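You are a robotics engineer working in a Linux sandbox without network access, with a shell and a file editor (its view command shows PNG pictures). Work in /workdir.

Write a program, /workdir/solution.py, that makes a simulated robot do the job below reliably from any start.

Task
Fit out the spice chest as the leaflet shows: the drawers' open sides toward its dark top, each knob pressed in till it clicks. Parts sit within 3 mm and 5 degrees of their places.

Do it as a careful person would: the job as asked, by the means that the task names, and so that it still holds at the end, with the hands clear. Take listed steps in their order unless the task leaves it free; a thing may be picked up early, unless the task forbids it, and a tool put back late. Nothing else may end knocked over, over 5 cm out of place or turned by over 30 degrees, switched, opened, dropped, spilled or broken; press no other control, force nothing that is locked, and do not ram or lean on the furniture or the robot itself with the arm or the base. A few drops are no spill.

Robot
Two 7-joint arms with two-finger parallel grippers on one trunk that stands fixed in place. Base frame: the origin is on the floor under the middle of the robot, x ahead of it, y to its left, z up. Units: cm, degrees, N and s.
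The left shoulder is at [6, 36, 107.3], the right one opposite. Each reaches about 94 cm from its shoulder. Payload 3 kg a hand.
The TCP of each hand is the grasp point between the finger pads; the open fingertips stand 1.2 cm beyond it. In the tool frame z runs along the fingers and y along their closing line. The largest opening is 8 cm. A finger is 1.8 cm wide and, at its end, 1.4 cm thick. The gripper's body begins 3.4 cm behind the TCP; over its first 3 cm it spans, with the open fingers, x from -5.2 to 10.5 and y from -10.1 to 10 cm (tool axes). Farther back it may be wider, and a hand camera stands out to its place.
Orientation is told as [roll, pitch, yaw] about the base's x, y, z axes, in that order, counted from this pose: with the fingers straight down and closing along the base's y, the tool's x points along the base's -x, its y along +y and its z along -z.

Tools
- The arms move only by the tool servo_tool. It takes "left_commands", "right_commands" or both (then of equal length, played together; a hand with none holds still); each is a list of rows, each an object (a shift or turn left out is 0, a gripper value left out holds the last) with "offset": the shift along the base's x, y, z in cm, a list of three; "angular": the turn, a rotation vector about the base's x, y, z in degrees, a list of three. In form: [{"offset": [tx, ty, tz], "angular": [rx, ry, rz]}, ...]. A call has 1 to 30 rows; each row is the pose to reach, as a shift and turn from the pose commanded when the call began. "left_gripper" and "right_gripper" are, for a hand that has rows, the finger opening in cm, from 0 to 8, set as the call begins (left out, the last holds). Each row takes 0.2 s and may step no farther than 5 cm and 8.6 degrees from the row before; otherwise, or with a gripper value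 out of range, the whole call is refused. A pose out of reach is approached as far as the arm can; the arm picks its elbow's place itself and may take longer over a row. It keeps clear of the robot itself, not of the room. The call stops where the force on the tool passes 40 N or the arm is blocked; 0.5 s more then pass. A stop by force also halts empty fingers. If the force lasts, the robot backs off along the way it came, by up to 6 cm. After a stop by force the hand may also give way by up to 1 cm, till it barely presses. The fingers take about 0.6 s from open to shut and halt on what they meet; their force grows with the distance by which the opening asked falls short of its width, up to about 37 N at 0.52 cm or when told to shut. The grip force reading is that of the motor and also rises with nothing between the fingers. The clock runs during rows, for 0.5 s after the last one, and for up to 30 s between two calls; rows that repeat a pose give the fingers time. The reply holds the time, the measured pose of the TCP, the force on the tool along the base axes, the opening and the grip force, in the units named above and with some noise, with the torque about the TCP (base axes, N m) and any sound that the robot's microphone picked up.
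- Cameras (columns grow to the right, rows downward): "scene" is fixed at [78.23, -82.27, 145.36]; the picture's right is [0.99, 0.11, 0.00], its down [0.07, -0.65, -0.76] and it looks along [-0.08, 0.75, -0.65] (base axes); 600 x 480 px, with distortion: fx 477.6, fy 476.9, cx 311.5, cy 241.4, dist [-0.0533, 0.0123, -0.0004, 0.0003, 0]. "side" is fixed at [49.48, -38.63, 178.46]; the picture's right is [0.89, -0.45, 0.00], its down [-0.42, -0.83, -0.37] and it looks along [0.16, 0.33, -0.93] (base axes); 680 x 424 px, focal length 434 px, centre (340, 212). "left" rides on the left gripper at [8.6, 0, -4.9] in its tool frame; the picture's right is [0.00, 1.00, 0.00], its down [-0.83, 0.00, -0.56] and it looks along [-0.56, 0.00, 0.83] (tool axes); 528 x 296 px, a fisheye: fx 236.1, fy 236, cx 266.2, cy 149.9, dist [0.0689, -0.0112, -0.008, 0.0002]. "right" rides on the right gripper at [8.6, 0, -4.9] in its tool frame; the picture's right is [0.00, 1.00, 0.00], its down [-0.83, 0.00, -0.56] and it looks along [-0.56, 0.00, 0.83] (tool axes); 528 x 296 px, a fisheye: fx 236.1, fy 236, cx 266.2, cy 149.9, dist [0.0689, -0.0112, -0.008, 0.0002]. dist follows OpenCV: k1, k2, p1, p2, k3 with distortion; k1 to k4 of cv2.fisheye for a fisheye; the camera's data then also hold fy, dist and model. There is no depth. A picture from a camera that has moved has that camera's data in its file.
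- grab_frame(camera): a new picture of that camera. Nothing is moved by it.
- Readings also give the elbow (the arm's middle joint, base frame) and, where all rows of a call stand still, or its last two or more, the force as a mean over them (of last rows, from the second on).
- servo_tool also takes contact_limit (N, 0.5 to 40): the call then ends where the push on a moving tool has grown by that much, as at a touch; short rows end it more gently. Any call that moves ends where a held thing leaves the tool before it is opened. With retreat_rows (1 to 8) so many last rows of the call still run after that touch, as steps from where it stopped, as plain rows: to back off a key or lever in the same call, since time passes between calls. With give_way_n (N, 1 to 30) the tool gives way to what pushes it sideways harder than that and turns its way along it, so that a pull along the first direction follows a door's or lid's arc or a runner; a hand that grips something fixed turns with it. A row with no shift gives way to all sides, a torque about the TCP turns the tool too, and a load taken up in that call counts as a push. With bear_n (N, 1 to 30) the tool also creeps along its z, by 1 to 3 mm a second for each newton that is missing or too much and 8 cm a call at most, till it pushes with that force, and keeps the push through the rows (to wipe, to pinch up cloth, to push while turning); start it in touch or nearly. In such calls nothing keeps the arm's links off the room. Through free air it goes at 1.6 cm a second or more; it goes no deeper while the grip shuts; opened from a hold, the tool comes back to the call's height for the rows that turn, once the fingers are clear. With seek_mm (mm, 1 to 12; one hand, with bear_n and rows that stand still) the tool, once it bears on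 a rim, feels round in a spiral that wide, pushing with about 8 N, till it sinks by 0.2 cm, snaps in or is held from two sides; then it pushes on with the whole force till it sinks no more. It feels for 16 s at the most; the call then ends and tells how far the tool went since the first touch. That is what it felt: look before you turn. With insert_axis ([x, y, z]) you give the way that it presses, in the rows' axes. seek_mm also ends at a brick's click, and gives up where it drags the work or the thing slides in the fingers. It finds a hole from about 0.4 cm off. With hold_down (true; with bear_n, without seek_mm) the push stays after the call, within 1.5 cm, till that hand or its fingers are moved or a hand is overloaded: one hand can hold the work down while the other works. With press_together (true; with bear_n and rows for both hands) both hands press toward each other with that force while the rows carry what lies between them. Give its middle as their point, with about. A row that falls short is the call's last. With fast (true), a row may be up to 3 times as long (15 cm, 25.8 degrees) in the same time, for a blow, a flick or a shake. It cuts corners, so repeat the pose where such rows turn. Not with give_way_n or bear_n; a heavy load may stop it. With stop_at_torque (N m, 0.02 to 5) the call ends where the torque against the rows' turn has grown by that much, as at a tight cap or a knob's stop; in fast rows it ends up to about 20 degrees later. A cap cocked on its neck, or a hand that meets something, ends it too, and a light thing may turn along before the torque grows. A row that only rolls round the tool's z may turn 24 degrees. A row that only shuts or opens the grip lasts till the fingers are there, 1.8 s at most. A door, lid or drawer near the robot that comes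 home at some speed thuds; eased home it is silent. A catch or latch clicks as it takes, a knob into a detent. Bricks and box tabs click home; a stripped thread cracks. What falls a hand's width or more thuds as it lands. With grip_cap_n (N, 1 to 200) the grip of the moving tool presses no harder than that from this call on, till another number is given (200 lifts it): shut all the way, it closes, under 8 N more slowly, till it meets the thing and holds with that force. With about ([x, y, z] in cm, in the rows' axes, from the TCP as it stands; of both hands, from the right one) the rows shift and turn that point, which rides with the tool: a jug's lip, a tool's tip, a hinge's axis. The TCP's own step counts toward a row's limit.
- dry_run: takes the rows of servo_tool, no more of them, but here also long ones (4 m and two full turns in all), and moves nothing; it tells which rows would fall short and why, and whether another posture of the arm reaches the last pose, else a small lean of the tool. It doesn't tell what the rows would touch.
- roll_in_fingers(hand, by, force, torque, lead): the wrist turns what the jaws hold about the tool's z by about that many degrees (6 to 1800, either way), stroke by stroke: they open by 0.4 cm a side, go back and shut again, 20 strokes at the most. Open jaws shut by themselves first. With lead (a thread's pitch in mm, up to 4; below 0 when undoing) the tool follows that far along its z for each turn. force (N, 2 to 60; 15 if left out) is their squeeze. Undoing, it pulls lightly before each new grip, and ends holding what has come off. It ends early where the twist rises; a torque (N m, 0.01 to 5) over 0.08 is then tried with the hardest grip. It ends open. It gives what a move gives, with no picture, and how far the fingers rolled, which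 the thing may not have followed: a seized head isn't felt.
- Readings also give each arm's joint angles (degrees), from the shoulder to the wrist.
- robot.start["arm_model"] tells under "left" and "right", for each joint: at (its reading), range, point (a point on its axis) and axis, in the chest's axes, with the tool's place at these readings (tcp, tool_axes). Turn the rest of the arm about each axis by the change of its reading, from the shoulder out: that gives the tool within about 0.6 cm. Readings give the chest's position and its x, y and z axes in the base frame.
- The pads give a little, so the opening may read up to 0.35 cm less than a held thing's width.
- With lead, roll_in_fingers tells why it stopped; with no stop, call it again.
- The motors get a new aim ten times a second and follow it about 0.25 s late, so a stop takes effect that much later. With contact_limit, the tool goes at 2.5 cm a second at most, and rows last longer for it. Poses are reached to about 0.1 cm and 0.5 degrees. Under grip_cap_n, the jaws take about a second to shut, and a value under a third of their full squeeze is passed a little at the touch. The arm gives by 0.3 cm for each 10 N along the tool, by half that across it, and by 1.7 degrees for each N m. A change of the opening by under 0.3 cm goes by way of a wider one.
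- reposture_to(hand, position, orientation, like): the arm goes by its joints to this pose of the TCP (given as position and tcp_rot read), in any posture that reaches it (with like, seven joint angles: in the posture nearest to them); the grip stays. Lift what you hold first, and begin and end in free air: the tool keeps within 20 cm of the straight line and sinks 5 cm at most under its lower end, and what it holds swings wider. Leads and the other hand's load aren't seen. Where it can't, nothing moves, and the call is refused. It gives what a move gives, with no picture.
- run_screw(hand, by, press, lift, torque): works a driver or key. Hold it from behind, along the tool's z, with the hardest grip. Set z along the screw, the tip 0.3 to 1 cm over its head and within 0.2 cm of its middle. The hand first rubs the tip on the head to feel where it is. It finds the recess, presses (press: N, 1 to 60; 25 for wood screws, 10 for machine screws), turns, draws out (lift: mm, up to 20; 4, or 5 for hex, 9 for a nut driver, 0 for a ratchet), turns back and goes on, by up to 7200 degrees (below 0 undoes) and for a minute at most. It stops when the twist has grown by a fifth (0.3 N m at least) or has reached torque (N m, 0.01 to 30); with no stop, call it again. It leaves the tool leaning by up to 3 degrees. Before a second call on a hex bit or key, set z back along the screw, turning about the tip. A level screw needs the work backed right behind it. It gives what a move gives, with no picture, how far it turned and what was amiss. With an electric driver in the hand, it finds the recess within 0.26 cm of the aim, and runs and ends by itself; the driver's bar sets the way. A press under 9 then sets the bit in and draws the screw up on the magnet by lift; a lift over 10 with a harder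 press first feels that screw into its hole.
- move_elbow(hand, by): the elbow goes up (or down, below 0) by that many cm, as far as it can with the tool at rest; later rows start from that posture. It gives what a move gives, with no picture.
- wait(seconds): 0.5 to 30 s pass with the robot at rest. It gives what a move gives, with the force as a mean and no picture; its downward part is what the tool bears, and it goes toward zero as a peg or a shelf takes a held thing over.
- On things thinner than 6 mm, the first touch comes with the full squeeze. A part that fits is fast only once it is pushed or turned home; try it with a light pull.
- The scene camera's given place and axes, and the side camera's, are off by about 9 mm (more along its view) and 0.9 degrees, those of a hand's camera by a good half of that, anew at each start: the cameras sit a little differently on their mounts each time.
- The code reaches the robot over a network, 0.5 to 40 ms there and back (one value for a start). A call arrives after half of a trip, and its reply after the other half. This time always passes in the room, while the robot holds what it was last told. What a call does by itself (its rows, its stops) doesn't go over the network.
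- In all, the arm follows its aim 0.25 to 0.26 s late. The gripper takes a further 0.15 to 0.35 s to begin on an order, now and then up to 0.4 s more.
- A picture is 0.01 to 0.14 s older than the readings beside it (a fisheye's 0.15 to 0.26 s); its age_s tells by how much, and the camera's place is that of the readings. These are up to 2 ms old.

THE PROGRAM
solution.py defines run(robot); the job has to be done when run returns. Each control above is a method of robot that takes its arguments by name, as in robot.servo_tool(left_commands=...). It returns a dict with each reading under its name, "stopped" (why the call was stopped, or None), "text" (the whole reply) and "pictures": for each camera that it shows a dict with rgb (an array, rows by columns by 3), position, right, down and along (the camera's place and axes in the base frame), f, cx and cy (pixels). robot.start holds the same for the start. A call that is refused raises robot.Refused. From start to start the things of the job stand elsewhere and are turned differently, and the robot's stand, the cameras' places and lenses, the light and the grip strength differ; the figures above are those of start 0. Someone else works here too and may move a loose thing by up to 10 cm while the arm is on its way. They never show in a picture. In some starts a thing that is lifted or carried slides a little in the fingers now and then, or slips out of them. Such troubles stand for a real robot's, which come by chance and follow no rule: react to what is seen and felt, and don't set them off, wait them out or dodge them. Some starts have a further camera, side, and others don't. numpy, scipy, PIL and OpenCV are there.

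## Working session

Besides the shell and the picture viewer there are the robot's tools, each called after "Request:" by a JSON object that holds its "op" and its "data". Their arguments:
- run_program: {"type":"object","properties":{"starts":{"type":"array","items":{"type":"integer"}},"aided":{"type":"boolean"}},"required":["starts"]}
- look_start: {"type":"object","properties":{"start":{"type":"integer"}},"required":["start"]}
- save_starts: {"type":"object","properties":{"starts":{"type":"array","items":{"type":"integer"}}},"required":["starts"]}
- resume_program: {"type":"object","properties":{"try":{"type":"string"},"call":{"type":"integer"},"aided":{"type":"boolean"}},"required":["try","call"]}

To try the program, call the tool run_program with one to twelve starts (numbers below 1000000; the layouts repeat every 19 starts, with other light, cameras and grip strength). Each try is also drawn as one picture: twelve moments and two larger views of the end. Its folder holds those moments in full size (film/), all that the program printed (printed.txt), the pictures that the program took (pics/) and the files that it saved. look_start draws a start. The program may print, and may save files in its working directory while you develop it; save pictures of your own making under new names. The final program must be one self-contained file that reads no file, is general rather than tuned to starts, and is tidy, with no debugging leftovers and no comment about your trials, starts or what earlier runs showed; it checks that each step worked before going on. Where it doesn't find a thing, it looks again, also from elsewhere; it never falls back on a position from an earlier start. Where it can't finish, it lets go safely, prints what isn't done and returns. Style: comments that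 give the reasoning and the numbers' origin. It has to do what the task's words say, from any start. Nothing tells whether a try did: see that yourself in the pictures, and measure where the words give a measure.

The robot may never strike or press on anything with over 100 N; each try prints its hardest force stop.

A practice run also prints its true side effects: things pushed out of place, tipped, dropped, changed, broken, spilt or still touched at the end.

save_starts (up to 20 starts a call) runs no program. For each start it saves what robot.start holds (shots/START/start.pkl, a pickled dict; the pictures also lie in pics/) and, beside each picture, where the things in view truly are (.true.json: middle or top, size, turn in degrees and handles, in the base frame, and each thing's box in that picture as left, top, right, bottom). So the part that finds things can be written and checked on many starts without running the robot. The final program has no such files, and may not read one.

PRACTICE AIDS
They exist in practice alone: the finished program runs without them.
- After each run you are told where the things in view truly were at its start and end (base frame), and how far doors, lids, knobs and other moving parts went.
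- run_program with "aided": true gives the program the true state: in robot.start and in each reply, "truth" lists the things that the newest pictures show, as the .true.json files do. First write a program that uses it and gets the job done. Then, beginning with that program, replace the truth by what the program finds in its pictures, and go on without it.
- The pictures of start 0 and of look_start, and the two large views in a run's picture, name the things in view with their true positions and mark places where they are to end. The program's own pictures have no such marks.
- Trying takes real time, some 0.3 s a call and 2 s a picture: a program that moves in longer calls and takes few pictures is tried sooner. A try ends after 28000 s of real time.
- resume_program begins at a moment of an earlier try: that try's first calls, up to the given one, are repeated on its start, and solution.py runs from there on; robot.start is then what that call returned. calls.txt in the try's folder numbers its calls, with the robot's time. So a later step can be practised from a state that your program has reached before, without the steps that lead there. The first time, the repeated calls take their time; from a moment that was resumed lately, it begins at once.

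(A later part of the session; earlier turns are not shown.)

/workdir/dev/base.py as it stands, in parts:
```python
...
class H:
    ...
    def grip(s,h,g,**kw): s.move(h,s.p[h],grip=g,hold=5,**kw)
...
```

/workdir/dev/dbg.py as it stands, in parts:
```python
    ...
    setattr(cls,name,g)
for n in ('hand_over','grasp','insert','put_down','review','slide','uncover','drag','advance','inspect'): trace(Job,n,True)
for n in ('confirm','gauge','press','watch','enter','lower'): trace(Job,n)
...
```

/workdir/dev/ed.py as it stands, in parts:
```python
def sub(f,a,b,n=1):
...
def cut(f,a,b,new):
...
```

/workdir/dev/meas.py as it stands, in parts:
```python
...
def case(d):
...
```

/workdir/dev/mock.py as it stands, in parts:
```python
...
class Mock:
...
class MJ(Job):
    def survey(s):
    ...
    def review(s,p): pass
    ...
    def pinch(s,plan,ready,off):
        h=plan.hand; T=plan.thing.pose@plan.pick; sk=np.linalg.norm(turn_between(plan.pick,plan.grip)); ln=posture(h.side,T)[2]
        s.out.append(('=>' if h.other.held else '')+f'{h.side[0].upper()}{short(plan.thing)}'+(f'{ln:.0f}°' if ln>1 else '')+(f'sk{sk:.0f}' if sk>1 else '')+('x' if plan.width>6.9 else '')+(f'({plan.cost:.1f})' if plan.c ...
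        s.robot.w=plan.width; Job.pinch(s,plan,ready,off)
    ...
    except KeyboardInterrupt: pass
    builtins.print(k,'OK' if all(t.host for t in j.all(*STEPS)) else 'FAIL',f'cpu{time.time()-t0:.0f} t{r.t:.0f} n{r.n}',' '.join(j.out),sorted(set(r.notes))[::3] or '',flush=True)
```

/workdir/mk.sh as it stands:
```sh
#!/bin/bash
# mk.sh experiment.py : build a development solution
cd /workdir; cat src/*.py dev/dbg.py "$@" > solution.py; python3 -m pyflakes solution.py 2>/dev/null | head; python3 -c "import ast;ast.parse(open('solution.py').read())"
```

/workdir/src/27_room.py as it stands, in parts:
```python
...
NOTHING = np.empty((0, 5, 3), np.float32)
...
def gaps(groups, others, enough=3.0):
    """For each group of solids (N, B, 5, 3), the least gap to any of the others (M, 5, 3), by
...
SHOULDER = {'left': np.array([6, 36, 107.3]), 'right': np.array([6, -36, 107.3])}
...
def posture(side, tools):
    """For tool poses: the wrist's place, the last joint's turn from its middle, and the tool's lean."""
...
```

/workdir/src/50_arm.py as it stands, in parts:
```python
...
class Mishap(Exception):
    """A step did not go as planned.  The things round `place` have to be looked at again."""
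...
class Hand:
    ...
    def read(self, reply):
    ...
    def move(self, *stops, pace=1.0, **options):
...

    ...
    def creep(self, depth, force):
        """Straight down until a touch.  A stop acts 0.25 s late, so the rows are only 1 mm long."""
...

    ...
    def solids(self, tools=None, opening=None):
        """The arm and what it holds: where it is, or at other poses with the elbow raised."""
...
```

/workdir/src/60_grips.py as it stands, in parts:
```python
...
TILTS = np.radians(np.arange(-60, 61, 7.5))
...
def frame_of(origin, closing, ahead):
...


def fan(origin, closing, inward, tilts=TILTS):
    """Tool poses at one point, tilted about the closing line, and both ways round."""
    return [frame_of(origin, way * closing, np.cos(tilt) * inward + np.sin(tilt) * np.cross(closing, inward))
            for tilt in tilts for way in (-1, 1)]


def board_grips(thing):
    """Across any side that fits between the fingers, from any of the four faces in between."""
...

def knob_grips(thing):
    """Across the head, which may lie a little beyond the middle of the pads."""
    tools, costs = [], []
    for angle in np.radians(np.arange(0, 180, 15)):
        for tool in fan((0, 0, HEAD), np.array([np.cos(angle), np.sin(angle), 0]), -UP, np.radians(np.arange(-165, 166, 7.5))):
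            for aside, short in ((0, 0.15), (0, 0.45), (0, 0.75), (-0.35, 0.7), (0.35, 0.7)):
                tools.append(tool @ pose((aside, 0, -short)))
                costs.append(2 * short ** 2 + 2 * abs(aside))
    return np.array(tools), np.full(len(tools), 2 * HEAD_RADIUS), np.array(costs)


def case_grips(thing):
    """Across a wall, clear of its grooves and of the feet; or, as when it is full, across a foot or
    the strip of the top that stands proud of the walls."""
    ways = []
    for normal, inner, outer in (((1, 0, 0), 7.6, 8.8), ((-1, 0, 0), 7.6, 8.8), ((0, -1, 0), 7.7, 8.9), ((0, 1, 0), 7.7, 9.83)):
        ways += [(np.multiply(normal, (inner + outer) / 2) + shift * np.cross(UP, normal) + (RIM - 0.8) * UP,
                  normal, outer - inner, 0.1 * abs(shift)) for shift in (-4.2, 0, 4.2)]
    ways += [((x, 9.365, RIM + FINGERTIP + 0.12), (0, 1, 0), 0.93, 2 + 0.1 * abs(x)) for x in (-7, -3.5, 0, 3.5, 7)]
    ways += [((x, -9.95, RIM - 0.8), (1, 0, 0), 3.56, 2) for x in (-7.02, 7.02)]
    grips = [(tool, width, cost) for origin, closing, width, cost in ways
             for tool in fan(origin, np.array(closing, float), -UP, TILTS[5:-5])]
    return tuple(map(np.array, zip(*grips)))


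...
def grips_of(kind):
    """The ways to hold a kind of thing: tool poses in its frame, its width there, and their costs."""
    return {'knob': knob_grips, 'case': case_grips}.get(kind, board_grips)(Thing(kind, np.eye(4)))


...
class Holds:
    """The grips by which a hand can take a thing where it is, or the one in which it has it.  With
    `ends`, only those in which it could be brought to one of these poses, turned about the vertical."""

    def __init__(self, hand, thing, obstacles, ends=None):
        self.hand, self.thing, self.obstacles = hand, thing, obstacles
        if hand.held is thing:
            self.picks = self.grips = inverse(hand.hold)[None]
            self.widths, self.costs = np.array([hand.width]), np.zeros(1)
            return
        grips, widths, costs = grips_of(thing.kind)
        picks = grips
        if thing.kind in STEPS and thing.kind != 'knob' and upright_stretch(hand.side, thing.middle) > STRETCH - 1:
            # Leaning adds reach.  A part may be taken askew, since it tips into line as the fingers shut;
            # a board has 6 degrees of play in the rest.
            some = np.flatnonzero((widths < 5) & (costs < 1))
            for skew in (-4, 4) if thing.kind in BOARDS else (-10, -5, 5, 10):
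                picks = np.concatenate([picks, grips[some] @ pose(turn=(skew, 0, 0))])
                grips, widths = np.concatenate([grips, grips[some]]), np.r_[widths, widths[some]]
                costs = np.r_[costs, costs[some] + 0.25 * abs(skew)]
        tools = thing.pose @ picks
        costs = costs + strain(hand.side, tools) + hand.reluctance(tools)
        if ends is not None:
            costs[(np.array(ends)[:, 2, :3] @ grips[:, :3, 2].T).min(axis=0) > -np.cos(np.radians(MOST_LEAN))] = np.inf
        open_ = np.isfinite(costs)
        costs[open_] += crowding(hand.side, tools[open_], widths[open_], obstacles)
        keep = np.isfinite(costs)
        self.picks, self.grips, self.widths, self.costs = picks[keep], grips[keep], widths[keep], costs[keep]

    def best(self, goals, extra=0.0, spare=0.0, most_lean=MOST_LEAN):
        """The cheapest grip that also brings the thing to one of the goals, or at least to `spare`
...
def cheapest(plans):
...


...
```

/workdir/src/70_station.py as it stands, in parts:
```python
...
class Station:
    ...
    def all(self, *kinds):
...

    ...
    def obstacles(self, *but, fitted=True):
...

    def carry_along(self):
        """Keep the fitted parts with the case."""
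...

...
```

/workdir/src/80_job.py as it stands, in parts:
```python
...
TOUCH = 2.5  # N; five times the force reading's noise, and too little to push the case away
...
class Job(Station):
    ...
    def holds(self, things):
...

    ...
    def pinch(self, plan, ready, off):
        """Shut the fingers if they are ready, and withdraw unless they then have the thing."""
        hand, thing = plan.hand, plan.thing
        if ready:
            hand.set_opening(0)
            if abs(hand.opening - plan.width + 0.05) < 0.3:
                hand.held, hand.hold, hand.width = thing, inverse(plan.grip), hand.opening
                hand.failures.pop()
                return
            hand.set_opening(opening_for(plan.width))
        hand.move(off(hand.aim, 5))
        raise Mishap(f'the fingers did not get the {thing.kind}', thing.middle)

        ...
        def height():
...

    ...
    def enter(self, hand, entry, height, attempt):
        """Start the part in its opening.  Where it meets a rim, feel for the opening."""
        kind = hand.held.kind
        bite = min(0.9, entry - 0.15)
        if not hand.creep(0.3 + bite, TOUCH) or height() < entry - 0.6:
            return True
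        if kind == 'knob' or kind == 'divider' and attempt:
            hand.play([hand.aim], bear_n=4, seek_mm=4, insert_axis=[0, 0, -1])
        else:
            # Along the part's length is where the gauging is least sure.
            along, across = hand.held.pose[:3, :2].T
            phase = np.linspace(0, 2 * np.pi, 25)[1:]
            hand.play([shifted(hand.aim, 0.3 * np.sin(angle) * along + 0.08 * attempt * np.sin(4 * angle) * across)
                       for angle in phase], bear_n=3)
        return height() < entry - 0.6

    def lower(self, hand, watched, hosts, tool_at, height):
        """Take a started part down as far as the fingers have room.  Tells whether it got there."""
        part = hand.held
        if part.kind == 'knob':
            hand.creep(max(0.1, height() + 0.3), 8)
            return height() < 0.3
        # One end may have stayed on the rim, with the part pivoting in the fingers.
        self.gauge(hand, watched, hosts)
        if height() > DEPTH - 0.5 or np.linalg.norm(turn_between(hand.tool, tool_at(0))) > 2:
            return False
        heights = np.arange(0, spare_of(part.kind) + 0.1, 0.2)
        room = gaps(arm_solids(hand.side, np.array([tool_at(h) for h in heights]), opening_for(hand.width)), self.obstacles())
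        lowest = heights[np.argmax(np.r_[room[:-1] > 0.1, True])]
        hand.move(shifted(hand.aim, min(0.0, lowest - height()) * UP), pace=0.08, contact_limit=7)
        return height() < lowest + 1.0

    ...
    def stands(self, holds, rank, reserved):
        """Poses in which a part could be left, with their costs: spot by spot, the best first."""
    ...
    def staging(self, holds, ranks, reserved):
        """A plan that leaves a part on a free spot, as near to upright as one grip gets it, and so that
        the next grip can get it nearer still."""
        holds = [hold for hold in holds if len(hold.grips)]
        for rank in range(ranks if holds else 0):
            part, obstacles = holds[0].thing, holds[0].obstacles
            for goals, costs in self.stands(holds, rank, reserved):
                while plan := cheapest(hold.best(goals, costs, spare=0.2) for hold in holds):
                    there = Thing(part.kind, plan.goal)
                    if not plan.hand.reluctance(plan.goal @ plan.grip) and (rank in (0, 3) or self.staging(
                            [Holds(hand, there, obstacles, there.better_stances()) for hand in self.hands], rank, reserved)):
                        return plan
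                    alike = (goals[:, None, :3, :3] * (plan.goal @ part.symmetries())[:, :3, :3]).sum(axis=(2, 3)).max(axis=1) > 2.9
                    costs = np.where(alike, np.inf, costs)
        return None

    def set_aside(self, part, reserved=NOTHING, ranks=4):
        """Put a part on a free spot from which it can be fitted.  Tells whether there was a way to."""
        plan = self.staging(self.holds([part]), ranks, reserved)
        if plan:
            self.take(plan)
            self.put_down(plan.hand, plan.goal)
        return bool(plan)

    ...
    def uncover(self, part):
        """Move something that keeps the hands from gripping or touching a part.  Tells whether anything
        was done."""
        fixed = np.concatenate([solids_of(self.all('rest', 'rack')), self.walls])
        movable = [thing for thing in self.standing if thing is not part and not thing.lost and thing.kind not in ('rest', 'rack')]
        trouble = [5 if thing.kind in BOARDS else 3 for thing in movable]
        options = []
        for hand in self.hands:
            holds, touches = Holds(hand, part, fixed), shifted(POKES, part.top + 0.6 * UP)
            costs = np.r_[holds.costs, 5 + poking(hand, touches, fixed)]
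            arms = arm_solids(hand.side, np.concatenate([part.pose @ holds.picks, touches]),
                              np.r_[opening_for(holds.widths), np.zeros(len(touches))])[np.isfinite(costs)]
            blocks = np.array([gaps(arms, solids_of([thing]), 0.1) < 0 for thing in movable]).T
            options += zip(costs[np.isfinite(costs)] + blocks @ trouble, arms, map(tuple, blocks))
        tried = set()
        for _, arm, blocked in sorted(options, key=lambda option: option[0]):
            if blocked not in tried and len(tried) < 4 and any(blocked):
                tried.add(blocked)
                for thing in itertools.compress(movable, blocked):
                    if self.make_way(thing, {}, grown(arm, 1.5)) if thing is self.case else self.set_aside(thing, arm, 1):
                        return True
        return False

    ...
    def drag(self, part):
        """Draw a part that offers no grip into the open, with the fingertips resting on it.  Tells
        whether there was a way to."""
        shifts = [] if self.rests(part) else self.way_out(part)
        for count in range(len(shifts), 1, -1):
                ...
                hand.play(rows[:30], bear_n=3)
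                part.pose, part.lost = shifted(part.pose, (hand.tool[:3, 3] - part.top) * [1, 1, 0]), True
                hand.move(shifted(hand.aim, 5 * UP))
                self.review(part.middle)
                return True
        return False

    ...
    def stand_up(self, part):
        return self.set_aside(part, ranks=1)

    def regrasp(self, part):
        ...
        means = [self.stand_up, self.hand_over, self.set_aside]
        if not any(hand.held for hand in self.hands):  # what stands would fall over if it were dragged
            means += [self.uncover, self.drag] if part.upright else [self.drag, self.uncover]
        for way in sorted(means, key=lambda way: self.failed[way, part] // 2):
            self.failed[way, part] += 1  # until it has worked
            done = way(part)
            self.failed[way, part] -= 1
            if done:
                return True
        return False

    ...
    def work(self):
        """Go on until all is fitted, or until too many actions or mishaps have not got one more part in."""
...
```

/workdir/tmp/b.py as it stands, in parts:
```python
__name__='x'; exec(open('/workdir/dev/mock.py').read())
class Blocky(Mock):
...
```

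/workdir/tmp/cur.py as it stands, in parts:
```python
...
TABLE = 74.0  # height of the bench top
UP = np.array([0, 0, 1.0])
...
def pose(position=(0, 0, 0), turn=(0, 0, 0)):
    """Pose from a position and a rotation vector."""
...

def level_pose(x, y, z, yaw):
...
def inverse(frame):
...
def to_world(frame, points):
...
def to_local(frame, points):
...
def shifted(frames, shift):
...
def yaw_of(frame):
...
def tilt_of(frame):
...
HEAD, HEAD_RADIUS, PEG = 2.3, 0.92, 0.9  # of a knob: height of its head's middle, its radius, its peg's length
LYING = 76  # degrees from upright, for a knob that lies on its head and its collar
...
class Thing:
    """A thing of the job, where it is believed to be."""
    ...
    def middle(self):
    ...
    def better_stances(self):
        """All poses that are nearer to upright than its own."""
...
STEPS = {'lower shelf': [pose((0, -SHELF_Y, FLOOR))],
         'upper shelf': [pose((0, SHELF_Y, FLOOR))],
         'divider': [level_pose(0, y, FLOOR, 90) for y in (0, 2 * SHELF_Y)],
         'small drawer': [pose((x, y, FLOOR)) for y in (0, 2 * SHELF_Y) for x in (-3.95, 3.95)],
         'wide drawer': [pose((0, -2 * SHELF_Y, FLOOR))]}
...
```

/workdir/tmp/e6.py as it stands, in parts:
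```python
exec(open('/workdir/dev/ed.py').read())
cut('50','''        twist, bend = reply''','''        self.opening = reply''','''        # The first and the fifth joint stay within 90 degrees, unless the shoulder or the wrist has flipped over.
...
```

```bash
cd /workdir && nproc && cat > dev/mock4.py <<'EOF'
# a fallen last knob, anywhere on the bench: mock4.py range
__name__='x'; exec(open('/workdir/dev/mock.py').read())
import builtins
def scene(k):
    rng=np.random.default_rng(k); r=Mock(k); j=MJ(r); j.k=k%19; j.robot=r; j.out=[]; j.survey()
    j.case.pose=level_pose(rng.uniform(68,73),rng.uniform(-9,3),TABLE,rng.uniform(-180,180))
    for kind,places in STEPS.items():
        for t,p in zip(j.all(kind),rng.permutation(places)): t.host,t.place,t.home=j.case,p,True
    j.carry_along(); t=j.all('knob')[0]; t.host=t.place=None; t.home=False
    while True:
        turn=(0,180 if k%2 else LYING,0); t.pose=level_pose(rng.uniform(55,97),rng.uniform(-15,47),0,rng.uniform(-180,180))@pose(turn=turn)
        t.pose[2,3]+=TABLE-to_world(t.pose,t.shape.points)[:,2].min()
        if gaps(solids(t.bounds,t.pose)[None],np.concatenate([j.obstacles(t),solids(j.case.bounds,j.case.pose)]))[0]>0.1 and min(np.linalg.norm(t.middle-SHOULDER[s]) for s in SHOULDER)<96: return j,t
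def go(j,t,name):
    global print
    t0=time.time(); seen=[]; st=f'{name} {t.middle[:2].round()} {"head" if tilt_of(t.pose)>150 else "lie%d"%yaw_of(t.pose)}'.replace('  ',' ')
    def print(*a):
        j.out.append('!'+str(a[0])[9:30]); seen.append(1)
        if len(seen)>0: raise KeyboardInterrupt
    try: j.work()
    except KeyboardInterrupt: pass
    builtins.print('OK' if t.home else 'FAIL',st,f'cpu{time.time()-t0:.0f}',' '.join(j.out),sorted(set(j.robot.notes))[::3] or '',flush=True)
if sys.argv[1:]:
  for k in eval(sys.argv[1]): go(*scene(k),k)
EOF
for i in 0 1 2 3; do (timeout 560 python3 dev/mock4.py "range($i,80,4)" > tmp/m4_$i.txt 2>&1 &) ; done; sleep 200; cat tmp/m4_?.txt | sort -k2n | cut -c1-150 | grep -E "FAIL|drag|Error|~" ; cat tmp/m4_?.txt | wc -l
```

```text
2
FAIL 1 [88. 4.] head cpu37 Lc ~case[1,-16] drag[-9.  4.] Lk6° >[60,3 x76] Rk46°(7.9) !the right hand did no 
OK 2 [58. 3.] lie56 cpu14 drag[12. 12.] Lk >[77,40 x76] nw Lk31°(8.6) 
FAIL 3 [86. -8.] head cpu30 !no grip gets the knob 
FAIL 5 [57. 47.] head cpu119 Lk15°(6.7) >[60,-18 z180] nw Rk15°(5.6) >[60,-26 z180] nw Rk15°(4.7) >[60,-18 z180] nw Rk15°(5.6) >[60,-26 z180] nw Rk15°
FAIL 7 [74. 16.] head cpu123 Lk15°(7.3) >[60,-18 z180] nw Rk15°(5.6) >[60,-26 z180] nw Rk15°(4.3) >[60,-18 z180] nw Rk15°(5.6) >[60,-26 z180] nw Rk15°
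OK 8 [89. 10.] lie-87 cpu40 Rc ~case[0,-11] drag[-11.   2.] Lk >[71,37 x76] nw Lk31°(6.4) 
FAIL 9 [ 94. -13.] head cpu14 !no grip gets the knob 
OK 12 [91. 38.] lie-178 cpu5 drag[-9.  8.] Lk31°(10.4) 
OK 14 [58. 27.] lie84 cpu8 drag[ 0. 12.] Lk >[77,40 x76] nw Lk31°(8.9) 
FAIL 16 [ 90. -11.] lie108 cpu21 !no grip gets the knob 
OK 20 [82. 0.] lie-71 cpu32 Lc ~case[0,-9] drag[-6. 10.] Lk >[76,39 x76] nw Lk39°(7.2) 
FAIL 22 [ 92. -11.] lie19 cpu26 !no grip gets the knob 
OK 24 [91. 28.] lie-32 cpu5 drag[-6.  8.] Lk7° >[76,41 x76] nw Lk31°(7.0) 
OK 28 [87. 7.] lie114 cpu20 Lc8°(4.1) ~case[-4,-14] drag[-6.  4.] Lk8° >[75,14 x76] Rk31°(6.1) 
OK 34 [91. 18.] lie167 cpu22 drag[-15.   0.] drag[-6. 14.] Lk31°(10.4) 
OK 38 [77. 12.] lie-5 cpu11 drag[10. 14.] Lk14°(4.8) >[71,38 x76] nw Lk31°(8.8) 
FAIL 40 [58. 24.] lie-164 cpu2 Rk31°(7.0) !the right hand did no 
OK 44 [92. 29.] lie-172 cpu5 drag[-11.  12.] Lk31°(10.2) 
OK 46 [92. 17.] lie106 cpu31 drag[-1. -2.] drag[-5. -4.] drag[-8. -2.] Lk >[73,36 x76] Lk31°(9.2) 
OK 48 [83. 13.] lie-42 cpu8 drag[-6.  8.] Lk16°(5.7) >[76,17 x76] Lk39°(7.9) 
FAIL 54 [95. 43.] lie-9 cpu12 !no grip gets the knob 
OK 56 [92. 45.] lie-53 cpu5 drag[-11.   6.] Lk >[76,23 x76] nw Lk31°(6.1) 
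OK 64 [58. 11.] lie20 cpu10 drag[12. 10.] Lk16°(4.4) >[63,-24 x76] Lk31°(6.9) 
OK 66 [72. 14.] lie147 cpu11 drag[-4.  4.] Lk >[76,21 x76] nw Lk39°(8.4) >[79,34] nw Lk15° nw 
OK 68 [56. 12.] lie25 cpu4 drag[ 0. 10.] Lk31°(8.5) nw 
OK 76 [58. 4.] lie-79 cpu5 drag[ -1. -16.] Rk31°(7.1) 
45
```

```bash
cd /workdir && sleep 240; cat tmp/m4_?.txt | sort -k2n | grep head | cut -c1-150; cat tmp/m4_?.txt | wc -l; cat tmp/m4_?.txt | grep -v head | grep -v drag | cut -c1-150 | head -20
```

```text
FAIL 1 [88. 4.] head cpu37 Lc ~case[1,-16] drag[-9.  4.] Lk6° >[60,3 x76] Rk46°(7.9) !the right hand did no 
FAIL 3 [86. -8.] head cpu30 !no grip gets the knob 
FAIL 5 [57. 47.] head cpu119 Lk15°(6.7) >[60,-18 z180] nw Rk15°(5.6) >[60,-26 z180] nw Rk15°(4.7) >[60,-18 z180] nw Rk15°(5.6) >[60,-26 z180] nw Rk15°
FAIL 7 [74. 16.] head cpu123 Lk15°(7.3) >[60,-18 z180] nw Rk15°(5.6) >[60,-26 z180] nw Rk15°(4.3) >[60,-18 z180] nw Rk15°(5.6) >[60,-26 z180] nw Rk15°
FAIL 9 [ 94. -13.] head cpu14 !no grip gets the knob 
FAIL 11 [60. 44.] head cpu62 Lk15°(6.1) >[60,10 z180] nw Lk15°(6.0) >[60,-22 z180] nw Lk15°(6.0) >[60,10 z180] nw Lk15°(6.0) >[60,-22 z180] nw Lk15°(6
FAIL 13 [58. 12.] head cpu51 Lk15°(5.0) >[60,-12 z180] nw Lk15°(4.3) >[60,-20 z180] nw Lk15°(4.5) >[60,-12 z180] nw Lk15°(4.3) >[60,-20 z180] nw Lk15°
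OK 15 [70. 13.] head cpu4 drag[ 0. 14.] Lk31°(10.6) 
FAIL 17 [ 86. -14.] head cpu48 Rc ~case[-1,12] Rk15°(4.5) >[60,-14 z180] nw Lk15°(4.8) >[60,-22 z180] nw Rk15°(3.5) >[60,-14 z180] nw Rk15°(4.8) >[60,
FAIL 19 [68. 42.] head cpu45 Lk15°(6.4) >[60,-18 z180] nw Rk15°(5.8) >[60,-26 z180] nw Rk15°(4.2) >[60,-18 z180] nw Rk15°(5.8) >[60,-26 z180] nw Rk15°
FAIL 21 [95. 27.] head cpu6 !no grip gets the knob 
FAIL 23 [ 86. -14.] head cpu48 Rk15°(6.2) >[60,-16 z180] nw Rk15°(5.2) >[60,-24 z180] nw Rk15°(3.1) >[58,-14 z180] nw Lk15°(4.8) >[60,-22 z180] nw Rk1
FAIL 25 [88. -7.] head cpu13 drag[-0.  2.] !no grip gets the knob 
OK 27 [63. 3.] head cpu5 drag[ 4. 14.] Lk1° >[77,36 x76] Lk39°(9.6) 
OK 29 [56. -0.] head cpu4 drag[-0. 12.] Lk46°(10.1) >[78,31] nw Lk nw 
OK 31 [93. 17.] head cpu3 drag[-11.   2.] Lk6° >[60,9 x76] nw Lk39°(10.1) >[76,31] nw Lk15° 
OK 33 [57. -8.] head cpu4 drag[ -0. -12.] Rk46°(6.9) 
FAIL 35 [89. 41.] head cpu52 Lk15°(9.0) >[60,-20 z180] nw Rk15°(6.0) >[60,-28 z180] nw Rk15°(4.7) >[60,-20 z180] nw Rk15°(6.0) >[60,-28 z180] nw Rk15°
OK 37 [63. -8.] head cpu6 drag[  8. -14.] Rk9° >[65,-24 x76] Lk31°(6.9) 
OK 39 [94. 26.] head cpu2 drag[-13.   6.] Lk31°(7.3) 
FAIL 41 [69. 24.] head cpu45 Lk15°(9.7) >[66,-20 z180] nw Rk15°(7.2) >[66,-28 z180] nw Rk15°(5.8) >[66,-20 z180] nw Rk15°(7.2) >[66,-28 z180] nw Rk15°
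FAIL 43 [66. 11.] head cpu49 Rk15°(7.4) >[60,-28 z180] nw Rk15°(4.9) >[60,8 z180] nw Lk15°(5.6) >[68,8 z180] nw Lk15°(4.4) >[60,8 z180] nw Lk15°(5.6) 
FAIL 45 [72. 27.] head cpu42 Lk15°(8.6) >[72,14 z180] nw Lk15°(7.1) >[60,-22 z180] nw Rk15°(6.4) >[68,-22 z180] nw Rk15°(5.2) >[60,-24 z180] nw Rk15°(
OK 47 [88. 19.] head cpu2 drag[-6.  2.] Lk46°(8.8) 
OK 49 [81. 8.] head cpu4 drag[-2.  6.] Lk1° >[77,42 x76] nw Lk31°(8.4) 
65
OK 0 [77. 44.] lie113 cpu3 Lk44°(11.5) >[65,38 x76] nw Lk46°(11.0) 
OK 4 [75. 13.] lie104 cpu3 Lk9° >[77,40 x76] nw Lk46°(10.1) 
FAIL 16 [ 90. -11.] lie108 cpu21 !no grip gets the knob 
OK 32 [81. 41.] lie-32 cpu3 Lk1° >[76,41 x76] nw Lk31°(6.1) 
OK 36 [70. 12.] lie56 cpu1 Lk39°(8.1) 
FAIL 40 [58. 24.] lie-164 cpu2 Rk31°(7.0) !the right hand did no 
OK 52 [64. 45.] lie142 cpu3 Lk1° >[77,40 x76] nw Lk31°(9.5) 
OK 60 [72. 6.] lie64 cpu1 Lk46°(7.2) 
OK 72 [56. 3.] lie163 cpu1 Lk31°(8.1) 
OK 6 [56. 38.] lie-176 cpu5 Lk7°(3.2) >[59,42 x76] Lk31°(6.7) 
OK 10 [89. 12.] lie164 cpu3 Lk24°(5.4) >[73,15 x76] Lk31°(7.6) 
OK 18 [84. 25.] lie49 cpu2 Lk7° >[76,21 x76] nw Lk31°(7.4) 
FAIL 22 [ 92. -11.] lie19 cpu26 !no grip gets the knob 
OK 26 [84. 43.] lie162 cpu3 Lk1° >[75,42 x76] nw Lk46°(11.1) 
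OK 30 [72. 20.] lie-89 cpu5 Lk1° >[73,43 x76] nw Lk39°(8.0) >[81,31] Lk8° nw 
OK 42 [59. 37.] lie47 cpu1 Lk31°(6.6) 
OK 50 [61. 47.] lie28 cpu2 Lk39°(7.0) >[79,34] Lk 
FAIL 54 [95. 43.] lie-9 cpu12 !no grip gets the knob 
OK 58 [79. 43.] lie12 cpu2 Lk1° >[76,39 x76] nw Lk39°(7.3) 
OK 62 [89. 36.] lie113 cpu2 Lk31°(7.2) >[76,41 x76] nw Lk46°(11.1) nw 
```

```bash
cd /workdir && pkill -f mock4.py; grep -l "drag knob" runs/*/log.txt | head -20; echo; grep -h -o -E "k\??\([0-9.]+,-?[0-9.]+,-?[0-9]+,t[0-9]+\)" runs/02[0-6]_*/log.txt runs/017*/log.txt | sed 's/,-\?[0-9]*,t/ t/' | uniq | tr '\n' ' '; cat > tmp/t.py <<'EOF'
import sys; sys.argv=sys.argv[:1]
exec(open('/workdir/dev/mock4.py').read())
j,t=scene(7)
H=j.holds([t])
for h in H:
    print(h.hand.side,len(h.grips), np.unique(posture(h.hand.side,t.pose@h.picks)[2].round()) if len(h.grips) else '')
H=[h for h in H if len(h.grips)]
for goals,costs in j.stands(H,2,NOTHING):
    p=cheapest(h.best(goals,costs,spare=.2) for h in H); print(goals[0,:3,3],p and p.cost)
EOF
python3 tmp/t.py
```

```text
runs/017_start64/log.txt
runs/017_start65/log.txt

k(74.3,8.4 t180) k(68.7,8.2 t76) k(70.9,49.9 t76) k(65.7,23.8 t76) k(65.8,23.8 t76) k(76.0,-52.9 t76) k(77.1,14.7 t76) k(60.7,-15.1 t180) k(65.8,23.8 t76) k(78.2,38.5 t75) k(78.1,38.5 t75) k(69.3,34.3 t75) k(78.1,39.0 t75) k(69.3,34.3 t75) k(79.0,40.9 t75) k(69.3,34.3 t75) k(65.7,23.7 t75) k(90.3,7.0 t75) k(91.7,7.3 t75) k(91.7,7.2 t75) k(91.7,7.3 t75) left 1 [15.]
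right 0 
[72.641 42.    75.933] None
[ 60.    -21.359  75.933] None
[70.641 18.    75.933] None
[ 64.641 -20.     75.933] None
[66.641 42.    75.933] None
[60.641 42.    75.933] None
[ 60.    -27.359  75.933] None
[68.641 24.    75.933] None
[ 70.641 -18.     75.933] None
[ 64.641 -26.     75.933] None
[78.641 42.    75.933] None
[68.641 36.    75.933] None
```

```bash
cd /workdir && grep -l -E "k\([0-9.]+,-?[0-9.]+,-?[0-9]+,t1[5-8][0-9]\)" runs/*/log.txt; for r in $(grep -l -E "k\([0-9.]+,-?[0-9.]+,-?[0-9]+,t1[5-8][0-9]\)" runs/0[12]*/log.txt | grep -v 028); do echo "== $r"; grep -E "^>>|MISHAP|STOCK" $r | sed 's/  */ /g; s/\[ /[/g; s/ \]/]/g' | grep -A9 -m1 -E "k\([0-9.]+,-?[0-9.]+,-?[0-9]+,t1[5-8][0-9]\)" | cut -c1-150; done; sed -n 1,200p src/20_shapes.py | grep -n -A32 "class Turned"
```

```text
runs/020_start70/log.txt
runs/026_start100/log.txt
runs/028_start109/log.txt
== runs/020_start70/log.txt
STOCK c(71.5,-6.3,91) r(62.9,25.5,90) r(78.1,24.5,93) k(74.3,8.4,-175,t180) k(56.6,2.2,-15)
>> advance knob
>> hand_over knob@[74.3 8.4 75.7]
>> grasp left knob@[74.3 8.4 75.7] cost 7.7 w 1.8 at [74.45 8.6 75.66] [-41. 19. 65.]
>> put_down left [74.64 40. 75.93]
>> advance knob
>> hand_over knob@[75.4 39.7 75.3]
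>> grasp left knob@[75.4 39.7 75.3] cost 4.3 w 1.8 at [76.65 39.71 75.52] [0. 17. -1.]
>> put_down left [76. 41.46 74.4]
!! MISHAP put_down something is under the knob [76.09 40.05 78.]
== runs/026_start100/log.txt
STOCK c(71.4,-1.0,91) r(63.0,25.5,90) r(78.5,23.1,93) k(66.9,39.8,-7) k(81.0,34.9,-13) k(58.4,22.3,-4) k(60.7,-15.1,178,t180)
>> advance knob
>> hand_over knob@[60.7 -15.1 75.7]
>> grasp right knob@[60.7 -15.1 75.7] cost 5.5 w 1.8 at [60.7 -15.35 75.61] [22. -1. 88.]
>> put_down right [60. -23.36 75.93]
>> advance knob
>> hand_over knob@[59.9 -22.9 75.3]
>> grasp right knob@[59.9 -22.9 75.3] cost 2.8 w 1.8 at [59.93 -21.96 75.68] [-17. 1. 88.]
>> put_down right [67.46 -22. 74.4]
!! MISHAP gauge the knob has turned in the fingers None
66:class Turned:
67-    """A thing turned on a lathe, as convex pieces given by (height, radius) pairs."""
68-
69-    def __init__(self, pieces):
70-        angles = np.radians(np.arange(0, 360, 10))
71-        self.pieces = [np.array([[r * np.cos(a), r * np.sin(a), z] for z, r in piece for a in angles])
72-                       for piece in pieces]
73-        self.points = np.vstack(self.pieces)
74-        self.low, self.high = self.points.min(axis=0), self.points.max(axis=0)
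75-        self.boxes = np.array([[p.min(axis=0), p.max(axis=0)] for p in self.pieces]) * [0.9, 0.9, 1]
76-
77-    def faces(self, eye):
78-        """Points that lie well within the outline from every side.  All of it is of dark wood."""
79-        points = np.array([[0, 0, 0.7], [0, 0, 1.2], [0, 0, 1.8], [0, 0, 2.6]]
80-                          + [[x, y, 2.3] for x in (-0.4, 0.4) for y in (-0.4, 0.4)])
81-        return points, np.ones(len(points), bool)
82-
83-    def edges(self, eye):
84-        """Points on the outline as seen from `eye`, and the outline's directions there."""
85-        ahead = unit((self.low + self.high) / 2 - eye)
86-        sideways = unit(np.cross(ahead, np.eye(3)[np.argmin(np.abs(ahead))]))
87-        axes = np.array([sideways, np.cross(ahead, sideways)]).T
88-        distance = np.linalg.norm(eye)
89-
90-        def flat(points):
91-            return ((points - eye) @ axes / ((points - eye) @ ahead)[:, None] * distance).astype(np.float32)
92-
93-        hulls = [piece[cv2.convexHull(flat(piece), returnPoints=False)[:, 0]] for piece in self.pieces]
94-        points, tangents = [], []
95-        for hull in hulls:
96-            ring = np.vstack([hull, hull[:1]])
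97-            way = np.r_[0, np.cumsum(np.linalg.norm(np.diff(flat(ring), axis=0), axis=1))]
98-            stops = np.arange(0.05, way[-1], 0.16)
```

```bash
cd /workdir && cat dev/ed.py && cat > tmp/e.py <<'EOF'
exec(open('/workdir/dev/ed.py').read())
cut('60','def knob_grips(thing):','def case_grips(thing):','''# How far a knob's head may lie from the middle of the pads: aside, and toward the fingertips.
OFF_PAD = ((0, 0.15), (0, 0.45), (0, 0.75), (-0.35, 0.7), (0.35, 0.7))


def round_head(tools):
    """For tool poses at a knob's head, those with the head elsewhere on the pads, and their costs."""
    return (np.array([tool @ pose((aside, 0, -short)) for tool in tools for aside, short in OFF_PAD]),
            np.array([2 * short ** 2 + 2 * abs(aside) for aside, short in OFF_PAD] * len(tools)))


def knob_grips():
    """Across the head.  From the peg's end, as when it stands on its head, the fingers have room
    only for the near edge of the head's rim."""
    tools, costs = round_head([tool for angle in np.radians(np.arange(0, 180, 15)) for tilt in np.arange(-180, 180, 7.5)
                               for tool in fan((0, 0, HEAD - 0.25 * (abs(tilt) >= 120)), (np.cos(angle), np.sin(angle), 0),
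                                               -UP, [np.radians(tilt)])])
    return tools, np.full(len(tools), 2 * HEAD_RADIUS), costs


def scoops(knob):
    """Grips on a knob that lies on the bench with the closing line level, at any angle to its axis.
    They hold it well enough to carry it, but not to fit it."""
    head, ways = to_world(knob.pose, (0, 0, HEAD)), []
    points = to_world(knob.pose, knob.shape.points) - head
    for angle in np.radians(np.arange(0, 180, 15)):
        closing = np.array([np.cos(angle), np.sin(angle), 0])
        across = points[np.abs(points @ np.cross(closing, UP)) < 1.2] @ closing  # what the fingers may meet
        tools, costs = round_head(fan(head + (across.min() + across.max()) / 2 * closing, closing, -UP))
        ways.append((inverse(knob.pose) @ tools, np.full(len(tools), np.ptp(across)), costs + np.ptp(across)))
    return tuple(map(np.concatenate, zip(*ways)))


''')
sub('60','''def fan(origin, closing, inward, tilts=TILTS):
    """Tool poses at one point, tilted about the closing line, and both ways round."""
    return [frame_of(origin, way * closing,''','''def fan(origin, closing, inward, tilts=TILTS):
    """Tool poses at one point, tilted about the closing line, and both ways round."""
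    return [frame_of(origin, np.multiply(way, closing),''')
sub('60','def case_grips(thing):','def case_grips():')
sub('60',"fan(origin, np.array(closing, float), -UP, TILTS[5:-5])","fan(origin, closing, -UP, TILTS[5:-5])")
sub('60',"""    return {'knob': knob_grips, 'case': case_grips}.get(kind, board_grips)(Thing(kind, np.eye(4)))""",
"""    return knob_grips() if kind == 'knob' else case_grips() if kind == 'case' else board_grips(Thing(kind, np.eye(4)))""")
sub('60','''    `ends`, only those in which it could be brought to one of these poses, turned about the vertical."""

    def __init__(self, hand, thing, obstacles, ends=None):''','''    `ends`, only those in which it could be brought to one of these poses, turned about the vertical.
    `ways` takes the place of the grips of its kind."""

    def __init__(self, hand, thing, obstacles, ends=None, ways=None):''')
sub('60',"grips, widths, costs = grips_of(thing.kind)\n        picks = grips","grips, widths, costs = ways or grips_of(thing.kind)\n        picks = grips")
sub('80','''            if abs(hand.opening - plan.width + 0.05) < 0.3:
                hand.held, hand.hold, hand.width = thing, inverse(plan.grip), hand.opening
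''','''            askew = thing.kind == 'knob' and abs(plan.grip[2, 1]) > 0.01  # it may turn as the fingers meet it
            if hand.opening > 1 if askew else abs(hand.opening - plan.width + 0.05) < 0.3:
                miss = to_local(hand.tool, (thing.pose @ plan.pick)[:3, 3]) * [1, 0, 1]  # the fingers centre it
                hand.held, hand.hold, hand.width = thing, shifted(inverse(plan.grip), miss), hand.opening
''')
sub('80','''        kind = hand.held.kind
        bite = min(0.9, entry - 0.15)
        if not hand.creep(0.3 + bite, TOUCH) or height() < entry - 0.6:
''','''        kind = hand.held.kind
        bite = min(0.9, entry - 0.15)
        if not hand.creep(0.3 + bite, TOUCH) or hand.clicked or height() < entry - 0.6:
''')
sub('80','''                       for angle in phase], bear_n=3)
        return height() < entry - 0.6
''','''                       for angle in phase], bear_n=3)
        return hand.clicked or height() < entry - 0.6
''')
sub('80','''            return height() < 0.3
''','''            # The click counts for more than the gauged height: lifted now, it would take its drawer along.
            return hand.clicked or height() < 0.3
''')
sub('80','''        for rank in range(ranks if holds else 0):
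''','''        for rank in ranks if holds else ():
''')
sub('80',"there.better_stances()) for hand in self.hands], rank, reserved)):","there.better_stances()) for hand in self.hands], range(rank), reserved)):")
sub('80','''    def set_aside(self, part, reserved=NOTHING, ranks=4):
        """Put a part on a free spot from which it can be fitted.  Tells whether there was a way to."""
        plan = self.staging(self.holds([part]), ranks, reserved)
''','''    def set_aside(self, part, reserved=NOTHING, ranks=range(4), holds=None):
        """Put a part on a free spot from which it can be fitted.  Tells whether there was a way to."""
        plan = self.staging(holds or self.holds([part]), ranks, reserved)
''')
sub('80',"self.set_aside(thing, arm, 1)","self.set_aside(thing, arm, [0])")
sub('80','''        return self.set_aside(part, ranks=1)
''','''        return self.set_aside(part, ranks=[0])

    def fetch(self, knob):
        """Carry a knob that lies far off, or close to something, into the open just as it lies."""
        ways = scoops(knob)
        return self.set_aside(knob, ranks=[3], holds=[Holds(hand, knob, self.obstacles(knob), ways=ways) for hand in self.hands])
''')
sub('80','''        if not any(hand.held for hand in self.hands):  # what stands would fall over if it were dragged
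            means += [self.uncover, self.drag] if part.upright else [self.drag, self.uncover]
''','''        if not any(hand.held for hand in self.hands):
            if part.upright:  # it would fall over if it were dragged
                means += [self.uncover, self.drag]
            elif part.kind == 'knob':  # it may roll from under the fingertips
                means += [self.fetch, self.uncover, self.drag]
            else:
                means += [self.drag, self.uncover]
''')
sub('80','''                part.pose, part.lost = shifted(part.pose, (hand.tool[:3, 3] - part.top) * [1, 1, 0]), True
                hand.move(shifted(hand.aim, 5 * UP))
                self.review(part.middle)
                return True
''','''                before = part.middle
                part.pose, part.lost = shifted(part.pose, (hand.tool[:3, 3] - part.top) * [1, 1, 0]), True
                hand.move(shifted(hand.aim, 5 * UP))
                self.review(part.middle)
                if np.linalg.norm(part.middle - before) < 0.7:
                    raise Mishap(f'the {part.kind} has not come along')
                return True
''')
EOF
python3 tmp/e.py && sed -i "s/'slide','uncover'/'slide','fetch','uncover'/" dev/dbg.py && sed -i "s/('x' if plan.width>6.9 else '')/('x' if plan.width>6.9 else '')+('S%.1f'%plan.width if plan.thing.kind=='knob' and abs(plan.grip[2,1])>.01 else '')/" dev/mock.py && ./mk.sh && for i in 0 1; do (timeout 1500 python3 dev/mock4.py "[k for k in range(80) if k//2%2==$i]" > tmp/m4_$i.txt 2>&1 &) ; done; rm tmp/m4_[23].txt; sleep 330; cat tmp/m4_?.txt | sort -k2n | cut -c1-140
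```

```text
def sub(f,a,b,n=1):
    f='/workdir/src/'+[x for x in __import__('os').listdir('/workdir/src') if x.startswith(f)][0]
    s=open(f).read(); assert s.count(a)>=1,(f,a); open(f,'w').write(s.replace(a,b) if n==0 else s.replace(a,b,n))
def cut(f,a,b,new):
    f='/workdir/src/'+[x for x in __import__('os').listdir('/workdir/src') if x.startswith(f)][0]
    s=open(f).read(); i=s.index(a); j=s.index(b,i+1) if b else len(s); open(f,'w').write(s[:i]+new+s[j:])
OK 0 [77. 44.] lie113 cpu3 Lk44°(6.9) >[77,36 x115] Lk17°(4.3) >[71,38 x76] nw Lk46°(12.9) 
FAIL 1 [88. 4.] head cpu16 !no grip gets the knob 
OK 2 [58. 3.] lie56 cpu3 Lk22°S2.3(13.5) >[64,9 x76] Lk >[77,40 x76] Lk31°(8.6) 
OK 3 [86. -8.] head cpu3 Lc(3.1) ~case[0,16] Rk23°(5.5) >[73,-13 y115] nw Rk25° >[75,-14 y76] Rk31°(7.3) 
OK 4 [75. 13.] lie104 cpu1 Lk9° >[77,40 x76] nw Lk46°(10.1) 
OK 5 [57. 47.] head cpu2 Lk45°(6.7) >[75,40 y115] nw Lk17°(3.0) >[76,41 y76] nw Lk39°(7.5) 
OK 6 [56. 38.] lie-176 cpu2 Lk7°(3.2) >[59,42 x76] Lk31°(6.7) 
OK 7 [74. 16.] head cpu3 Lk23°(8.8) >[74,41 y115] nw Lk10°(4.4) >[75,42 y76] nw Lk31°(8.8) 
FAIL 8 [89. 10.] lie-87 cpu34 Rc ~case[0,-11] Lk30°S3.0(12.1) >[63,5 x76] LkS3.0(8.5) >[71,10 x76] nw LkS3.0(6.2) >[63,5 x76] nw LkS3.0(8.5)
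FAIL 9 [ 94. -13.] head cpu7 !no grip gets the knob 
OK 10 [89. 12.] lie164 cpu1 Lk24°(5.4) >[73,15 x76] Lk31°(7.6) 
OK 11 [60. 44.] head cpu3 Lk45°(7.4) >[73,42 x115] nw Lk18°(4.0) >[73,43 x76] nw Lk31°(6.7) 
OK 12 [91. 38.] lie-178 cpu1 Lk23°S2.2(13.9) >[67,-16 x76] Lk46°(8.8) 
OK 13 [58. 12.] head cpu4 Rk23°(6.4) >[60,-23 y115] nw Rk17° >[65,-27 y76] nw Lk31°(6.9) 
OK 14 [58. 27.] lie84 cpu1 Lk7°S3.0(7.2) >[60,7 x76] nw Lk31°(9.0) 
OK 15 [70. 13.] head cpu6 Lk45°(13.7) >[60,-12 z180] nw Lk22°(5.8) >[59,-19 y115] nw Rk18°(3.1) >[61,-18 y76] Lk31°(6.5) 
FAIL 16 [ 90. -11.] lie108 cpu7 !no grip gets the knob 
OK 17 [ 86. -14.] head cpu4 Rc ~case[-1,12] Rk23°(5.4) >[76,-19 y115] nw Rk17° >[73,-25 y76] nw Rk46°(8.2) 
OK 18 [84. 25.] lie49 cpu1 Lk7° >[76,21 x76] nw Lk31°(7.4) 
OK 19 [68. 42.] head cpu3 Lk45°(7.7) >[73,36 y115] nw Lk17°(4.8) >[69,38 y76] nw Lk31°(9.4) 
OK 20 [82. 0.] lie-71 cpu2 Lc ~case[0,-9] Rk22°S3.0(8.7) >[61,5 x76] nw Lk31°(7.8) nw 
FAIL 21 [95. 27.] head cpu6 !no grip gets the knob 
FAIL 22 [ 92. -11.] lie19 cpu10 !no grip gets the knob 
OK 23 [ 86. -14.] head cpu10 Rk15°(6.0) >[60,-16 z180] nw Lk22°(5.5) >[61,-20 y115] nw Rk3°(4.2) >[63,-28 y76] nw Lk46°(8.4) 
OK 24 [91. 28.] lie-32 cpu2 drag[-6.  8.] Lk7° >[76,41 x76] nw Lk31°(7.0) 
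FAIL 25 [88. -7.] head cpu15 drag[-0.  2.] !no grip gets the knob 
OK 26 [84. 43.] lie162 cpu1 Lk1° >[75,42 x76] nw Lk46°(11.1) 
OK 27 [63. 3.] head cpu6 Rk45°(8.0) >[62,-25 x115] nw Rk2°(4.8) >[62,-31 x76] nw Rk46°(8.9) nw 
OK 28 [87. 7.] lie114 cpu2 Lc8°(4.1) ~case[-4,-14] Lk22°S2.2(6.6) >[61,9 x76] Lk1° >[63,8 x76] Rk31°(6.7) 
OK 29 [56. -0.] head cpu5 Rk45°(8.4) >[60,-25 y115] nw Rk17° >[65,-29 y76] nw Lk38°(11.3) >[78,31] nw Lk nw 
OK 30 [72. 20.] lie-89 cpu2 Lk1° >[73,43 x76] nw Lk39°(8.0) >[81,31] Lk8° nw 
OK 31 [93. 17.] head cpu2 Lk45°(10.5) >[75,15 y115] nw Rk25°(5.8) >[60,9 y76] nw Lk38°(10.0) >[76,31] nw Lk15° 
OK 32 [81. 41.] lie-32 cpu1 Lk1° >[76,41 x76] nw Lk31°(6.1) 
OK 33 [57. -8.] head cpu6 drag[ -0. -12.] Rk46°(6.9) 
OK 34 [91. 18.] lie167 cpu1 Lk30°S1.9(11.6) >[61,-15 x76] Lk31°(6.1) 
OK 35 [89. 41.] head cpu2 Lk23°(7.2) >[76,35 y115] nw Lk10°(5.3) >[71,36 y76] nw Lk31°(10.0) 
OK 36 [70. 12.] lie56 cpu0 Lk39°(8.1) 
OK 37 [63. -8.] head cpu4 Lk45°(7.0) >[61,-24 y115] nw Rk5°(4.5) >[63,-25 y76] nw Rk31°(8.8) 
OK 38 [77. 12.] lie-5 cpu4 Lk8°S2.2(9.1) >[69,7 x76] nw Lk30°S2.2(14.7) >[60,-31 x76] Rk >[60,-31 x76] nw Rk46°(10.7) nw 
OK 39 [94. 26.] head cpu2 drag[-13.   6.] Lk31°(7.3) 
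FAIL 40 [58. 24.] lie-164 cpu1 Rk31°(7.0) !the right hand did no 
OK 41 [69. 24.] head cpu5 Lk8°(5.3) >[66,16 z180] nw Lk23°(6.6) >[65,-22 x115] Rk3°(4.0) >[67,-23 x76] nw Rk31°(7.5) 
OK 42 [59. 37.] lie47 cpu1 Lk31°(6.6) 
OK 43 [66. 11.] head cpu7 Rk23°(8.2) >[76,-29 x115] Rk17° >[63,-35 x76] nw Rk31°(7.9) 
OK 44 [92. 29.] lie-172 cpu2 drag[-11.  12.] Lk31°(10.2) 
OK 45 [72. 27.] head cpu5 Lk(5.5) >[72,14 z180] nw Lk23°(9.3) >[74,41 x115] nw Lk10°(4.4) >[75,42 x76] nw Lk31°(9.6) 
OK 46 [92. 17.] lie106 cpu13 drag[-1. -2.] drag[-5. -4.] Lc ~case[-3,0] Lc ~case[-1,-3] Rc(3.3) ~case[0,-6] drag[-8. -2.] Lk >[67,1 x76] Rk3
OK 47 [88. 19.] head cpu4 Lk23°(6.5) >[76,23 y115] nw Lk2°(9.5) >[73,27 y76] nw Lk31°(6.4) 
OK 48 [83. 13.] lie-42 cpu2 Lk7°S2.3(6.3) >[60,17 x76] nw Lk9° >[71,17 x76] Lk39°(7.3) 
OK 49 [81. 8.] head cpu5 Rc ~case[0,-11] Lk23°(6.6) >[74,11 y115] nw Lk17°(5.0) >[73,43 y76] nw Lk31°(7.1) 
OK 50 [61. 47.] lie28 cpu1 Lk39°(7.0) >[79,34] Lk 
OK 51 [76. 41.] head cpu3 Lk45°(6.1) >[75,40 x115] nw Lk17°(3.0) >[76,41 x76] nw Lk39°(7.1) >[75,28] Lk8° nw 
OK 52 [64. 45.] lie142 cpu1 Lk1° >[77,40 x76] nw Lk31°(9.5) 
OK 53 [68. 22.] head cpu9 Lk15°(8.0) >[60,10 z180] nw Rk22°(8.3) >[74,-21 x115] nw Rk18°(3.3) >[65,-24 x76] Rk31°(8.4) 
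FAIL 54 [95. 43.] lie-9 cpu5 !no grip gets the knob 
OK 55 [69. 22.] head cpu2 Lk23°(9.4) >[70,41 y115] nw Lk10°(4.6) >[71,42 y76] nw Lk39°(10.5) nw 
OK 56 [92. 45.] lie-53 cpu2 drag[-11.   6.] Lk >[76,23 x76] nw Lk31°(6.1) 
OK 57 [86. 3.] head cpu6 Rc(4.8) ~case[-1,-15] Lk23°(7.0) >[63,1 x115] nw Rk5°(7.2) >[63,-47 x76] nw Rk31°(8.6) 
OK 58 [79. 43.] lie12 cpu1 Lk1° >[76,39 x76] nw Lk39°(7.3) 
OK 59 [59. 43.] head cpu2 Lk23°(6.7) >[76,39 y115] nw Lk17° >[77,40 y76] nw Lk46°(9.7) 
OK 60 [72. 6.] lie64 cpu0 Lk46°(7.2) 
FAIL 61 [83. -0.] head cpu14 !no grip gets the knob 
OK 62 [89. 36.] lie113 cpu1 Lk31°(7.2) >[76,41 x76] nw Lk46°(11.1) nw 
OK 63 [76. 15.] head cpu6 Lc(3.1) ~case[0,-10] Lk23°(6.9) >[76,13 x115] nw Lk18°(5.3) >[77,42 x76] nw Lk31°(9.0) 
OK 64 [58. 11.] lie20 cpu4 Lk8°S2.8(7.9) >[65,9 x76] nw Lk8°S2.3(8.1) >[61,-25 x76] nw Rk >[63,-24 x76] Lk31°(6.9) 
OK 65 [ 61. -14.] head cpu4 Lk45°(7.0) >[61,-25 y115] nw Rk18° >[63,-27 y76] nw Rk31°(7.9) 
OK 66 [72. 14.] lie147 cpu2 Lk37°S2.3(11.9) >[60,13 x76] Lk38°(10.5) >[73,36] nw Lk15° 
OK 67 [59. 42.] head cpu5 Lk >[60,12 z180] nw Lk45°(5.8) >[60,13 x115] nw Lk17° >[67,14 x76] Rk31°(6.1) 
OK 68 [56. 12.] lie25 cpu2 LkS2.3(4.4) >[60,-15 x76] nw Rk46°(9.6) 
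OK 69 [ 85. -14.] head cpu5 Rk15°(6.1) >[60,10 z180] nw Rk22°(6.4) >[60,-23 x115] nw Rk2°(4.4) >[65,-27 x76] nw Lk31°(7.8) 
OK 70 [55. 32.] lie-96 cpu0 Lk31°(7.0) 
OK 71 [89. 8.] head cpu2 Lc8°(3.3) ~case[-2,-7] Lk45°(9.8) >[75,40 y115] nw Lk18°(3.2) >[76,41 y76] nw Lk39°(8.4) >[78,29] Lk8° 
OK 72 [56. 3.] lie163 cpu0 Lk31°(8.1) 
FAIL 73 [ 85. -10.] head cpu12 !no grip gets the knob 
OK 74 [78. 46.] lie42 cpu1 Lk1° >[71,42 x76] Lk31°(9.0) 
OK 75 [ 91. -14.] head cpu2 Rc(3.1) ~case[3,15] Rk45°(7.5) >[75,-21 x115] nw Rk17°(3.0) >[77,-21 x76] nw Rk46°(9.3) 
OK 76 [58. 4.] lie-79 cpu3 Rk45°S2.3(11.9) >[60,-15 x76] nw Rk >[65,-18 x76] Lk31°(7.6) nw 
OK 77 [71. 34.] head cpu3 Lk23°(6.7) >[76,37 x115] nw Lk17°(3.9) >[76,39 x76] nw Lk39°(7.6) >[76,26] Lk15° 
OK 78 [58. 12.] lie156 cpu1 Lk46°(10.1) 
OK 79 [59. 24.] head cpu8 Lk23°(7.4) >[66,15 y115] nw Lk17°(3.9) >[73,13 y76] Lk39°(9.1) >[80,31] nw Lk15° 
```

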